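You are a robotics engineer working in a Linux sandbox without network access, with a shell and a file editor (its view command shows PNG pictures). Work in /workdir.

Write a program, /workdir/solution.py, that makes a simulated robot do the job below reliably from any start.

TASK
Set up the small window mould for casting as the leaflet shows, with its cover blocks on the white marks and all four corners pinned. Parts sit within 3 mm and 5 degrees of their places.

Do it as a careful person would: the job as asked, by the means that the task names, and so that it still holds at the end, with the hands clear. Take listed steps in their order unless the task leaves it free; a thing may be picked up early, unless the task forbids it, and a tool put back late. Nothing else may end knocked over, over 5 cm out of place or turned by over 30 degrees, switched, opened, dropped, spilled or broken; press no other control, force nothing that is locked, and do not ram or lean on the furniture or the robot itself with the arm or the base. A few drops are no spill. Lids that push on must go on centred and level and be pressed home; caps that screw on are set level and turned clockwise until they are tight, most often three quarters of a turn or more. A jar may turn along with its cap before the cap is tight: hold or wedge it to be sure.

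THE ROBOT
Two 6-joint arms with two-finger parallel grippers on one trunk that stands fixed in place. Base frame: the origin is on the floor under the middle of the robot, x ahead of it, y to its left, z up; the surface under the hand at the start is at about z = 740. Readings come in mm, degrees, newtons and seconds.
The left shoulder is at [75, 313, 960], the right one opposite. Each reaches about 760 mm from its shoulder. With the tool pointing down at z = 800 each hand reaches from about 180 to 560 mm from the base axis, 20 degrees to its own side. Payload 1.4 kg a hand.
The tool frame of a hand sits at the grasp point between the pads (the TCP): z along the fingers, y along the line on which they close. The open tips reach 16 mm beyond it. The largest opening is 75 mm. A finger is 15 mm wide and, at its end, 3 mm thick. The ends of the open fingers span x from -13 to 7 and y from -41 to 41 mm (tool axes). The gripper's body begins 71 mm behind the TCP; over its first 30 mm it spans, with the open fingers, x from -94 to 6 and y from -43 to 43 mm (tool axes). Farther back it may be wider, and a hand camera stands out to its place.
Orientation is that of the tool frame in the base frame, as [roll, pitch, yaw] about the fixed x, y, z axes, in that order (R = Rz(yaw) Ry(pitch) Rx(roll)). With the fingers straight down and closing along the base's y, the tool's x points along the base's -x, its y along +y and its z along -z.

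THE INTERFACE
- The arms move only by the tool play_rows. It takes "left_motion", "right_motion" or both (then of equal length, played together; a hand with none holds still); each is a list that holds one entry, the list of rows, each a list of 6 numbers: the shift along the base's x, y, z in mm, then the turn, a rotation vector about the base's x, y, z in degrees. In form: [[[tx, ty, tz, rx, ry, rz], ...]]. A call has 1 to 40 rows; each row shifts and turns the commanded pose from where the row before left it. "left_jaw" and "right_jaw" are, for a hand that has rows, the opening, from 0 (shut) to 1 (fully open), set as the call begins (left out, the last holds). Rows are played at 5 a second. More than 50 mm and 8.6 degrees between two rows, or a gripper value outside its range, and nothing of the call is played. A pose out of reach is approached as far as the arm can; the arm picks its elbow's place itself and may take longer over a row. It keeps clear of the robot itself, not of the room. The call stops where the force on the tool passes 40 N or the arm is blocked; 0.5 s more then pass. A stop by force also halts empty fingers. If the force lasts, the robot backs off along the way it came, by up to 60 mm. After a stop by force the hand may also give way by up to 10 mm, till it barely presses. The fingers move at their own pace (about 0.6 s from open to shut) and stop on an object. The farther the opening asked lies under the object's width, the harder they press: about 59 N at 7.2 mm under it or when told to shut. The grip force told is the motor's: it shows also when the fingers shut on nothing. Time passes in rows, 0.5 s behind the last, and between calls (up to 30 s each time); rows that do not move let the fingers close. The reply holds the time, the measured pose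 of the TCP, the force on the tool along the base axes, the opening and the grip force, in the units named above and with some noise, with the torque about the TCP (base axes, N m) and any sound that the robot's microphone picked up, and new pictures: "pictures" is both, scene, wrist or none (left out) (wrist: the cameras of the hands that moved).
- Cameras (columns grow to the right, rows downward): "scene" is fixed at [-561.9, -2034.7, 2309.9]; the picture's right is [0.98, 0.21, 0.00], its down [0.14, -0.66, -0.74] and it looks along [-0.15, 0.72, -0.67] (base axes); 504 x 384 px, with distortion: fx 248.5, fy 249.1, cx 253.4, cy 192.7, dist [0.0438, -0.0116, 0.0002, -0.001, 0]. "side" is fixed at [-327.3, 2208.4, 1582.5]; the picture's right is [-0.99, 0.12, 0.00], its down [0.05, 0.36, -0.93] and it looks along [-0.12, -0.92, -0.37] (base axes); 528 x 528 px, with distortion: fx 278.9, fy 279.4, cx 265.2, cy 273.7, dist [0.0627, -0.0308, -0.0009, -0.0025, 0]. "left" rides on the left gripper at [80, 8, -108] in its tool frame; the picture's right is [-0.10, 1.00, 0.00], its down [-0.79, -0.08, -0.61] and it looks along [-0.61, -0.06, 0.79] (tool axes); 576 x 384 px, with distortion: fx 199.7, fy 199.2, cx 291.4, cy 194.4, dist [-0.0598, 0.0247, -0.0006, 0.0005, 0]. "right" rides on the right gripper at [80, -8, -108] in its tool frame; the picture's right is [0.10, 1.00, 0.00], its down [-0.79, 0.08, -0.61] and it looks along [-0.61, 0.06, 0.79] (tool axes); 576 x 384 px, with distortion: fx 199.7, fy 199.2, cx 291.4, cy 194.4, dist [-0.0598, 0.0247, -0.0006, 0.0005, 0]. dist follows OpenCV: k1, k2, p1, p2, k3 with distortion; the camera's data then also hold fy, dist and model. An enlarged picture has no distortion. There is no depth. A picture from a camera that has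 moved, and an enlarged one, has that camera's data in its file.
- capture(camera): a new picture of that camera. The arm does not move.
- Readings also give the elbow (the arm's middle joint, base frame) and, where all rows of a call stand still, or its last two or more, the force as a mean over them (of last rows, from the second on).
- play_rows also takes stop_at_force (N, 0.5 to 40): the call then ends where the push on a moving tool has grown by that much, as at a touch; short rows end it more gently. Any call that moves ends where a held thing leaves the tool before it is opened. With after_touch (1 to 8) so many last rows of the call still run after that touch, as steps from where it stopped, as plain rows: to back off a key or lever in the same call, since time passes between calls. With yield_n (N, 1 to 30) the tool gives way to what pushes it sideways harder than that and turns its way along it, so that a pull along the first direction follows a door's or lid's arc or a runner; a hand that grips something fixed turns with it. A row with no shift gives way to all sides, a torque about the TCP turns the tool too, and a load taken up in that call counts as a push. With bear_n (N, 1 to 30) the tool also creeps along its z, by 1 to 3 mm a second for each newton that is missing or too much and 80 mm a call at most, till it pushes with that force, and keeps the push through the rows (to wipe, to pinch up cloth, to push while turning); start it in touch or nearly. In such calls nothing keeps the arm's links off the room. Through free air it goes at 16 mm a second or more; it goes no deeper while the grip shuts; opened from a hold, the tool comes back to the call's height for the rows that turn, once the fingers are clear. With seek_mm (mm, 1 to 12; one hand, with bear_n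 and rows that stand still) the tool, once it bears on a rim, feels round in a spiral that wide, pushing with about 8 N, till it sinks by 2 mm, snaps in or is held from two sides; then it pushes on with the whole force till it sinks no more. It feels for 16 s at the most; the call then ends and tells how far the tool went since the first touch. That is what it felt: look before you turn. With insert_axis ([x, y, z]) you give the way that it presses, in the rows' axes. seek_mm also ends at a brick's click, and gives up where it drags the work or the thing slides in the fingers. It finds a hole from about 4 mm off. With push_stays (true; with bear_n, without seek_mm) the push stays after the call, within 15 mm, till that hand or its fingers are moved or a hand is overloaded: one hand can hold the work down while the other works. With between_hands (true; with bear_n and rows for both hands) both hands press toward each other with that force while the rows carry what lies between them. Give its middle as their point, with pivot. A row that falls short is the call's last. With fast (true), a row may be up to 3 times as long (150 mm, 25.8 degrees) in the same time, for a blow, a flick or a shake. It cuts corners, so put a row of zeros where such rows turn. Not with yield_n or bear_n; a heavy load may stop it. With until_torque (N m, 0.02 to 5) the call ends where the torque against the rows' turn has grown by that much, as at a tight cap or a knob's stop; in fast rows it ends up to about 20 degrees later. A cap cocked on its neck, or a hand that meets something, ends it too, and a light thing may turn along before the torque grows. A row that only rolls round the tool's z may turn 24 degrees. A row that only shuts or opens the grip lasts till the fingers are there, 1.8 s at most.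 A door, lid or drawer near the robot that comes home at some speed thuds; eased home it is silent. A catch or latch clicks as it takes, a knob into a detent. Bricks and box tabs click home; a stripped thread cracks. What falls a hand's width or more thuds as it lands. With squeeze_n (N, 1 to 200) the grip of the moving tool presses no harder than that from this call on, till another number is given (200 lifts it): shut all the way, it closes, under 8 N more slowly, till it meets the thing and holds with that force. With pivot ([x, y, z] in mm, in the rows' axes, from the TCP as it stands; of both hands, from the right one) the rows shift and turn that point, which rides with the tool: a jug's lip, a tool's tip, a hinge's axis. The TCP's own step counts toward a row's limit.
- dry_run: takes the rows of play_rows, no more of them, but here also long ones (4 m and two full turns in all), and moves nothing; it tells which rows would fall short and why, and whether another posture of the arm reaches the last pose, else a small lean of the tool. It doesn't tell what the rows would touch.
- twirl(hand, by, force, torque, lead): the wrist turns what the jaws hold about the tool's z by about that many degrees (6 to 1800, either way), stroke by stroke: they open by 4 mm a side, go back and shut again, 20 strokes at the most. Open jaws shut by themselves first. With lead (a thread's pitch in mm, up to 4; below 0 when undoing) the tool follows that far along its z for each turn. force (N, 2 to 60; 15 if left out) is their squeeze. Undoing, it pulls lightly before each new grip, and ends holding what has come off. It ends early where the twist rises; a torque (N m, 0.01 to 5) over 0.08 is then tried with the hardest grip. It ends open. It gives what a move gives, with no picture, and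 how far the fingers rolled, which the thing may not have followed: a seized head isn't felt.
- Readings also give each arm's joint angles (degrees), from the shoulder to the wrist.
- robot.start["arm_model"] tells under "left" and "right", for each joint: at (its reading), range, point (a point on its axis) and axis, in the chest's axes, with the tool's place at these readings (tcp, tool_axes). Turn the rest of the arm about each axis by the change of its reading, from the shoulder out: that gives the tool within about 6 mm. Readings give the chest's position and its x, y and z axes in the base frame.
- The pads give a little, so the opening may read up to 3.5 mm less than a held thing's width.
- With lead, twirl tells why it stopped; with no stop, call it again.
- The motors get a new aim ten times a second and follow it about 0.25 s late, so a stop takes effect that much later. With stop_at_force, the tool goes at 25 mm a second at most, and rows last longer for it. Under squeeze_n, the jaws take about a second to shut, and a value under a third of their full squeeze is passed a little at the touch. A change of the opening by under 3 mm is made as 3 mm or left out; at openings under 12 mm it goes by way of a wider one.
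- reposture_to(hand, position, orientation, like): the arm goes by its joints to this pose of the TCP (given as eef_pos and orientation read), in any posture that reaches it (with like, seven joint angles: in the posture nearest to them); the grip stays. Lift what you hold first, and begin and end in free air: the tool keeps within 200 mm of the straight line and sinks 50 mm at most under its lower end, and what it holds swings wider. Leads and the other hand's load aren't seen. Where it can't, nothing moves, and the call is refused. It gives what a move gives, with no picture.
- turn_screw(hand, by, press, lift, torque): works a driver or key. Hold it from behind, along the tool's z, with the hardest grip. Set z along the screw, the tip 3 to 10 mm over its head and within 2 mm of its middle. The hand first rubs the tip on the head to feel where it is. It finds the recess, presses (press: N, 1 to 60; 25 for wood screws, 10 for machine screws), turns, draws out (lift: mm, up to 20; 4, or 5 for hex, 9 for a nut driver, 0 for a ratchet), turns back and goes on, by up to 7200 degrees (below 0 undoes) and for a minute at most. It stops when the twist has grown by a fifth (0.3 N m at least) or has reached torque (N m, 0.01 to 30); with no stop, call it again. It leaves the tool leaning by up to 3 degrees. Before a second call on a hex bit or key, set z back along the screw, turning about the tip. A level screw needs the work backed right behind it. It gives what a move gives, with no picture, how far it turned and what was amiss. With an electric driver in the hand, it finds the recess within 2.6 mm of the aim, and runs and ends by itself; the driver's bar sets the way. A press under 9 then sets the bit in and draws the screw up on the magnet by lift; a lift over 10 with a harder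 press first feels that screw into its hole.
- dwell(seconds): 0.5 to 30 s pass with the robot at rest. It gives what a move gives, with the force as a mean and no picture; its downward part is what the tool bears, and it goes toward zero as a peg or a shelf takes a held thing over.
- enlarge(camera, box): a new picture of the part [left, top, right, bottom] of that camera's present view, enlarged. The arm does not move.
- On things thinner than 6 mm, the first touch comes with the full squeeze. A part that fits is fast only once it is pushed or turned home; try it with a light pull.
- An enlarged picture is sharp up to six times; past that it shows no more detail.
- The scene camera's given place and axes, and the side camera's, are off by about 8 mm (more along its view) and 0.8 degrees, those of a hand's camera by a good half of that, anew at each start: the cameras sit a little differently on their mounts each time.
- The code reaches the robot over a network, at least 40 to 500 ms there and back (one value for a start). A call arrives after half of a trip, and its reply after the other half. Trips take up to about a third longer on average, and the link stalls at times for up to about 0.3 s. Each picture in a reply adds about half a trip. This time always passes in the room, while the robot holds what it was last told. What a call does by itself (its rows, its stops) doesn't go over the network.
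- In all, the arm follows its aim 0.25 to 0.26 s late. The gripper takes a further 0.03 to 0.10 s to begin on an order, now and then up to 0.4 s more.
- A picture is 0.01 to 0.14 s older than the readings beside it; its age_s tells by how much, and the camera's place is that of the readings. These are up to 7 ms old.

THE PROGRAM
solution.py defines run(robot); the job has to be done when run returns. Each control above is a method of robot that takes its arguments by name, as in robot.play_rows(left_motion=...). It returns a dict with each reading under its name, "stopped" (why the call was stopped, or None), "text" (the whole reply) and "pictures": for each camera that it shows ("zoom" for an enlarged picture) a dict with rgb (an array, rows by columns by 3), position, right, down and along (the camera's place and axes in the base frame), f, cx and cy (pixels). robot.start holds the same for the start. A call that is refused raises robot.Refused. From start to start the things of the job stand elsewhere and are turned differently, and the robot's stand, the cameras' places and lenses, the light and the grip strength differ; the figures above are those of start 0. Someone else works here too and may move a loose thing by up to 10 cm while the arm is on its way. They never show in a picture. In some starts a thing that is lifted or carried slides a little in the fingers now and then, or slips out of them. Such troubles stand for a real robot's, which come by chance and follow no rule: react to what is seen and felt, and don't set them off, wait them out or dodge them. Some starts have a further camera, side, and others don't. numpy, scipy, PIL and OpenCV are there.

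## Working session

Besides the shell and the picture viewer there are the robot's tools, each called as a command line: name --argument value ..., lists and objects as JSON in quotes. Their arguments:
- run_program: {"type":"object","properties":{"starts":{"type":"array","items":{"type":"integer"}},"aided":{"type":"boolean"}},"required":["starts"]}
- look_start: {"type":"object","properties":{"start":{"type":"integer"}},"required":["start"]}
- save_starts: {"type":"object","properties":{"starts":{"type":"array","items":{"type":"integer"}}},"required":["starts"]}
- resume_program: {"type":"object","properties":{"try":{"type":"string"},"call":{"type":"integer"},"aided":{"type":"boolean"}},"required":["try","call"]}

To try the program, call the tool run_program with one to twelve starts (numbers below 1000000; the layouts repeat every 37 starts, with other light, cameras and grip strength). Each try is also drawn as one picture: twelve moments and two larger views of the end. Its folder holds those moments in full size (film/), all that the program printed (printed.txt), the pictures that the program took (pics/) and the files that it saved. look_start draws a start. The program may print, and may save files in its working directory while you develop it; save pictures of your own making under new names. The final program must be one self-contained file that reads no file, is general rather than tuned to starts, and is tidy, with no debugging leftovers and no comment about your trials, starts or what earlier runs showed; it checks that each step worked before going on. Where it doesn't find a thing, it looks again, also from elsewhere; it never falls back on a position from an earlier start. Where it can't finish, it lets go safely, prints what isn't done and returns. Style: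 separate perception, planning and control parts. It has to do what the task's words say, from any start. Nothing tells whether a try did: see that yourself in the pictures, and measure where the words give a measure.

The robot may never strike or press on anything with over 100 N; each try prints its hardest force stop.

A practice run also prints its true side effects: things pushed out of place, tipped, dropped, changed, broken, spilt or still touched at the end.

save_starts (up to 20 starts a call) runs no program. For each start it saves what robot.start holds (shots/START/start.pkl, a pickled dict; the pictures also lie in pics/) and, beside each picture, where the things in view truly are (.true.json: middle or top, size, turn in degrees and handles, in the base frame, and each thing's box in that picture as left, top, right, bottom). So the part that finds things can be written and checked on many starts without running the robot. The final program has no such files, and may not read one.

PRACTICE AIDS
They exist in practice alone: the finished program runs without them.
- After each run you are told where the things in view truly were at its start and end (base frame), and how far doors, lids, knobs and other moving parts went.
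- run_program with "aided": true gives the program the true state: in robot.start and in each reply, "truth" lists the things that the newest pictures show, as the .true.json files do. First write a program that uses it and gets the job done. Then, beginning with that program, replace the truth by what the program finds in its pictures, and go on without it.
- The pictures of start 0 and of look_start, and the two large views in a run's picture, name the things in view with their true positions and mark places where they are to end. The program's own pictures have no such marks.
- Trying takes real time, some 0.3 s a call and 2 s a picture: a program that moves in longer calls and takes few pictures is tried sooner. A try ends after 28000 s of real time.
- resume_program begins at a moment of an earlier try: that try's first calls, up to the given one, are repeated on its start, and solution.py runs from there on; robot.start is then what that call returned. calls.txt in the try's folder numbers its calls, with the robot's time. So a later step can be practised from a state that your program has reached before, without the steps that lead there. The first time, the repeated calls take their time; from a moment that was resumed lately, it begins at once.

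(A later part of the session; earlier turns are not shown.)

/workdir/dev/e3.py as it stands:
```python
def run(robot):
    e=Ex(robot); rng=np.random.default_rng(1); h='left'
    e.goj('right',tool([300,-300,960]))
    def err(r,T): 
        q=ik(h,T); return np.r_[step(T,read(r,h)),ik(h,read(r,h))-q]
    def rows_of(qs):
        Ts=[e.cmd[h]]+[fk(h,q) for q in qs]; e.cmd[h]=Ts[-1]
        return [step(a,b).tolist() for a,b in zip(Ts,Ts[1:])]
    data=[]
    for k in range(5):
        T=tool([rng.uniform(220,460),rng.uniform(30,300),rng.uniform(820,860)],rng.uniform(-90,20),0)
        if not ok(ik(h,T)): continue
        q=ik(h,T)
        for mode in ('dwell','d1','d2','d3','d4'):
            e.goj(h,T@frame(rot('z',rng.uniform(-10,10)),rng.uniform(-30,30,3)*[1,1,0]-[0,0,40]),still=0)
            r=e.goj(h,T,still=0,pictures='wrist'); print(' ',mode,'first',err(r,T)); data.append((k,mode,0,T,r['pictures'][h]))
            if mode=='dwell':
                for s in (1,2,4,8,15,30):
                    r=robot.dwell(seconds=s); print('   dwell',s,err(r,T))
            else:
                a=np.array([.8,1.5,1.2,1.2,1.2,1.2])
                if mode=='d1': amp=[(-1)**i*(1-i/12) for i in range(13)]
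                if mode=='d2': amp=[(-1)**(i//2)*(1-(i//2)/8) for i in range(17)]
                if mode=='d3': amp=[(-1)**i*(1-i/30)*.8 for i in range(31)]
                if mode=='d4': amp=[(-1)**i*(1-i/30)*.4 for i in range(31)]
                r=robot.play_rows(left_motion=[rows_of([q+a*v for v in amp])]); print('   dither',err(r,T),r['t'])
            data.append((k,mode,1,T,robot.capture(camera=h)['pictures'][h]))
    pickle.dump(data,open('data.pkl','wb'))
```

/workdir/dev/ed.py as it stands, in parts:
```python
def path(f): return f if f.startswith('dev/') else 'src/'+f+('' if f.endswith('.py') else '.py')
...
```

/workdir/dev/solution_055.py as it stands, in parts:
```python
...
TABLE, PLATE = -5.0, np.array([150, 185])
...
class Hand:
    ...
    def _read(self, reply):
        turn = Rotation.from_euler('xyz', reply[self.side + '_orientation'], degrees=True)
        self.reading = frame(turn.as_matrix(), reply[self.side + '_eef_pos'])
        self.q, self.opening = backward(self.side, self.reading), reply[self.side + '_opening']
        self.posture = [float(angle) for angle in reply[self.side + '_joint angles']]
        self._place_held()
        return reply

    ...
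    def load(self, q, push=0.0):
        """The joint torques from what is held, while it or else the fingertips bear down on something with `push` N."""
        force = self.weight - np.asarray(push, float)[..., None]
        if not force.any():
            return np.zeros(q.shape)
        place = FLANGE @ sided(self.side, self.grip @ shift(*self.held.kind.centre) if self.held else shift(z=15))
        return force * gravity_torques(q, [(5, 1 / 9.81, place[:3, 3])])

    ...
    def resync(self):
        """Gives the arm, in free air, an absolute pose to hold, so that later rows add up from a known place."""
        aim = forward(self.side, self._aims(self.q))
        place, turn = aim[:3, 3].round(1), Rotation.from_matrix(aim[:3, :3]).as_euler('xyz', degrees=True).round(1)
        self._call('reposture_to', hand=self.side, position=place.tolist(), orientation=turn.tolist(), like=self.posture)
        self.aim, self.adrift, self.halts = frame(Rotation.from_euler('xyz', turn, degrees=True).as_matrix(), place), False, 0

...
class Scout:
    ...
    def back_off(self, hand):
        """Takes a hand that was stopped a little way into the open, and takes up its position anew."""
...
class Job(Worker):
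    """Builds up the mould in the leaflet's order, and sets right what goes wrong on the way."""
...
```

```bash
cd /workdir && cp dev/solution_055.py solution.py && cat audit055.txt | cut -c1-220
```

```text
 203141 last 1264
    block: [+92,+100] 2.8mm z+0.0 0deg #1261x3 [+92,-100] 1.1mm z+0.0 0deg #1142x3 [-92,-100] 0.6mm z-0.0 1deg #1073x3 [-92,+100] 1.8mm z+0.0 0deg #1264x3
    d rod: [+92,+0] 1.6mm z-0.0 0deg #1177x3 [-92,+0] 1.4mm z+0.0 0deg #1264x3
    r pin: [+128,+164] 0.4mm z-0.4 0deg #1139x1 [+128,-164] UNSEEN [-128,+164] UNSEEN [-128,-164] UNSEEN
 399391 last 892
    block: [+92,+100] 1.0mm z-0.0 0deg #889x3 [+92,-100] 1.1mm z+0.0 1deg #830x3 [-92,-100] 1.2mm z-0.0 1deg #879x3 [-92,+100] 1.0mm z+0.0 0deg #889x3
    d rod: [+92,+0] 0.3mm z-0.0 0deg #862x3 [-92,+0] 0.1mm z-0.0 0deg #889x3
    r pin: [+128,+164] 1.0mm z-0.9 1deg #859x1 [+128,-164] UNSEEN [-128,+164] UNSEEN [-128,-164] UNSEEN
   4696 last 1296
    block: [+92,+100] 1.3mm z+0.0 1deg #1257x3 [+92,-100] 1.3mm z+0.0 0deg #1257x3 [-92,-100] 1.4mm z-0.0 0deg #1293x3 [-92,+100] 1.5mm z+0.0 0deg #1260x3
    d rod: [+92,+0] 1.0mm z+0.0 0deg #1101x3 [-92,+0] 0.1mm z-0.0 1deg #1260x3
    r pin: [+128,+164] 0.5mm z-0.2 0deg #1170x2 [+128,-164] UNSEEN [-128,+164] UNSEEN [-128,-164] UNSEEN
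 475400 last 1154
    block: [+92,+100] 0.6mm z-0.0 0deg #1154x3 [+92,-100] 1.5mm z-0.0 0deg #1138x3 [-92,-100] 0.8mm z+0.0 0deg #1104x3 [-92,+100] 0.4mm z-0.0 0deg #1151x3
    d rod: [+92,+0] 0.4mm z-0.0 0deg #1151x3 [-92,+0] 0.8mm z+0.0 0deg #1120x3
    r pin: [+128,+164] UNSEEN [+128,-164] UNSEEN [-128,+164] UNSEEN [-128,-164] UNSEEN
 482566 last 1423
    block: [+92,+100] 1.7mm z+0.0 1deg #1420x3 [+92,-100] 1.9mm z+0.0 1deg #1423x3 [-92,-100] 0.6mm z-0.0 1deg #1423x3 [-92,+100] 1.3mm z+0.0 0deg #1363x3
    d rod: [+92,+0] 1.0mm z-0.0 0deg #1423x3 [-92,+0] 0.9mm z-0.0 0deg #1423x3
    r pin: [+128,+164] 1.2mm z-0.4 0deg #1305x1 [+128,-164] UNSEEN [-128,+164] UNSEEN [-128,-164] UNSEEN
 631702 last 1234
    block: [+92,+100] 0.6mm z-0.0 1deg #1164x3 [+92,-100] 1.0mm z-0.0 0deg #1081x3 [-92,-100] 0.4mm z+0.0 0deg #1164x3 [-92,+100] 0.8mm z+0.0 0deg #1164x3
    d rod: [+92,+0] 1.2mm z-0.0 0deg #1100x3 [-92,+0] 0.4mm z+0.0 1deg #1164x3
    r pin: [+128,+164] UNSEEN [+128,-164] UNSEEN [-128,+164] UNSEEN [-128,-164] 1.0mm z-0.5 0deg #1234x1
 661418 last 863
    block: [+92,+100] 1.5mm z+0.0 1deg #857x3 [+92,-100] 2.4mm z+0.0 1deg #823x3 [-92,-100] 2.4mm z+0.0 1deg #844x3 [-92,+100] 1.1mm z+0.0 1deg #857x3
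    d rod: [+92,+0] 1.2mm z+0.0 1deg #857x3 [-92,+0] 1.5mm z-0.0 0deg #857x3
    r pin: [+128,+164] UNSEEN [+128,-164] UNSEEN [-128,+164] UNSEEN [-128,-164] UNSEEN
 686005 last 1307
    block: [+92,+100] 1.0mm z-0.0 0deg #1262x3 [+92,-100] 0.9mm z+0.0 0deg #1012x3 [-92,-100] 1.1mm z-0.0 0deg #1307x3 [-92,+100] 1.3mm z-0.0 0deg #1069x3
    d rod: [+92,+0] 0.8mm z-0.0 0deg #1262x3 [-92,+0] 1.5mm z-0.0 0deg #1307x3
    r pin: [+128,+164] 1.5mm z-0.6 1deg #1047x2 [+128,-164] UNSEEN [-128,+164] UNSEEN [-128,-164] UNSEEN
 777269 last 1016
    block: [+92,+100] 0.9mm z+0.0 0deg #1013x3 [+92,-100] 0.8mm z-0.0 0deg #972x3 [-92,-100] 1.2mm z+0.0 0deg #1016x3 [-92,+100] 0.6mm z-0.0 0deg #1016x3
    d rod: [+92,+0] 0.5mm z-0.0 0deg #979x3 [-92,+0] 0.3mm z-0.0 0deg #1016x3
    r pin: [+128,+164] UNSEEN [+128,-164] 1.1mm z-0.5 0deg #834x1 [-128,+164] UNSEEN [-128,-164] UNSEEN
 871727 last 959
    block: [+92,+100] 0.8mm z-0.0 0deg #902x3 [+92,-100] 0.7mm z-0.0 0deg #934x3 [-92,-100] 1.2mm z+0.0 0deg #839x3 [-92,+100] 0.6mm z-0.0 1deg #902x3
    d rod: [+92,+0] 0.7mm z-0.0 0deg #902x3 [-92,+0] 2.3mm z-0.0 0deg #870x3
    r pin: [+128,+164] UNSEEN [+128,-164] 1.5mm z+0.0 0deg #959x1 [-128,+164] UNSEEN [-128,-164] UNSEEN
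 906386 last 1391
    block: [+92,+100] 1.6mm z+0.0 1deg #1353x3 [+92,-100] 0.4mm z+0.0 0deg #1285x3 [-92,-100] 1.7mm z+0.0 1deg #1391x3 [-92,+100] 1.1mm z+0.0 0deg #1353x3
    d rod: [+92,+0] 0.6mm z+0.0 0deg #1329x3 [-92,+0] 1.6mm z+0.0 0deg #1353x3
    r pin: [+128,+164] 0.8mm z+0.1 0deg #1293x3 [+128,-164] UNSEEN [-128,+164] UNSEEN [-128,-164] 0.6mm z-0.6 0deg #1388x1
 951713 last 919
    block: [+92,+100] 1.6mm z+0.0 0deg #919x3 [+92,-100] 1.1mm z-0.0 2deg #761x3 [-92,-100] 0.3mm z+0.0 1deg #916x3 [-92,+100] 1.4mm z-0.0 0deg #919x3
    d rod: [+92,+0] 1.1mm z-0.0 0deg #818x3 [-92,+0] 1.5mm z+0.0 0deg #919x3
    r pin: [+128,+164] UNSEEN [+128,-164] 0.7mm z+0.1 0deg #815x1 [-128,+164] UNSEEN [-128,-164] UNSEEN
```

```bash
cd /workdir && export OMP_NUM_THREADS=1 && cat src/*.py > dev/solution_057.py && diff dev/solution_055.py dev/solution_057.py; cat > dev/smoke.py <<'EOF'
import sys,pickle,glob; sys.path.insert(0,'dev')
from solution_057 import *
start=pickle.load(open(sorted(glob.glob('shots/*/start.pkl'))[0],'rb'))
class R:
    Refused=KeyError; start=start; log=[]
    def play_rows(s,**k): s.log.append(('rows',len(k['left_motion'][0]))); return dict(start,stopped=None,text='')
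    def reposture_to(s,**k): s.log.append('reposture'); return dict(start,stopped=None,text='')
r=R(); job=Job(r); job.floor=TABLE; h=job.hands[0]; old=h.draw_in
h.draw_in=lambda:(r.log.append('draw_in'),old())
job.back_off(h); print('ordinary',r.log,h.adrift); r.log.clear()
h._read(dict(start,left_eef_pos=[636.1,349.7,793.7],left_orientation=[174.1,-30.8,-46.9])); h.aim,h.adrift=h.reading,True
job.back_off(h); print('at limit',r.log,h.adrift)
EOF
timeout 25 python dev/smoke.py; timeout 85 python dev/audit_pins.py 055_ | tail -15 | cut -c1-200; ls -l pics/pins.png
```

```text
2191a2192,2196
>     def draw_in(self):
>         """Takes an arm that is at the end of its reach a little up and in, and its joints off their limits."""
>         eased = np.clip(with_span(self.q, 0.97 * span_of(self.q) + 20), LIMITS[:, 0] + 4, LIMITS[:, 1] - 4)
>         self._play(self._dithered(self._aims(np.linspace(self.q, eased, 7)[1:]), 0, 3))
> 
2317c2322,2327
<         hand.glide(ways[np.argmax(merits)], rest=3, dither=0)
---
>         try:
>             poses = hand.within_reach(ways[np.argmax(merits)])
>         except Trouble:
>             hand.draw_in()
>         else:
>             hand.glide(poses, rest=3, dither=0)
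ordinary [('rows', 13), 'reposture'] False
at limit ['draw_in', ('rows', 9), 'reposture'] False
-rw-r--r-- 1 agent agent 1665730 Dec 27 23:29 pics/pins.png
```

View /workdir/pics/pins.png

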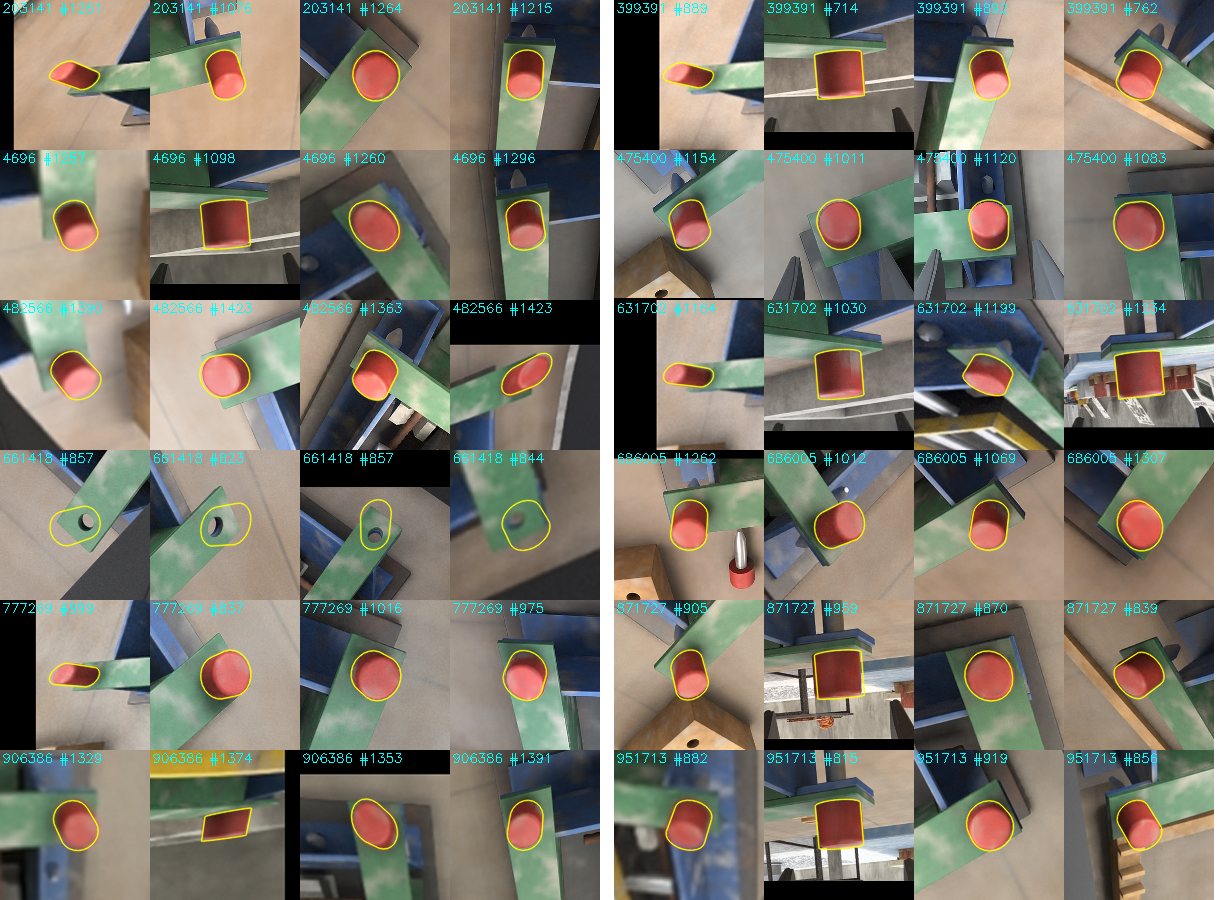

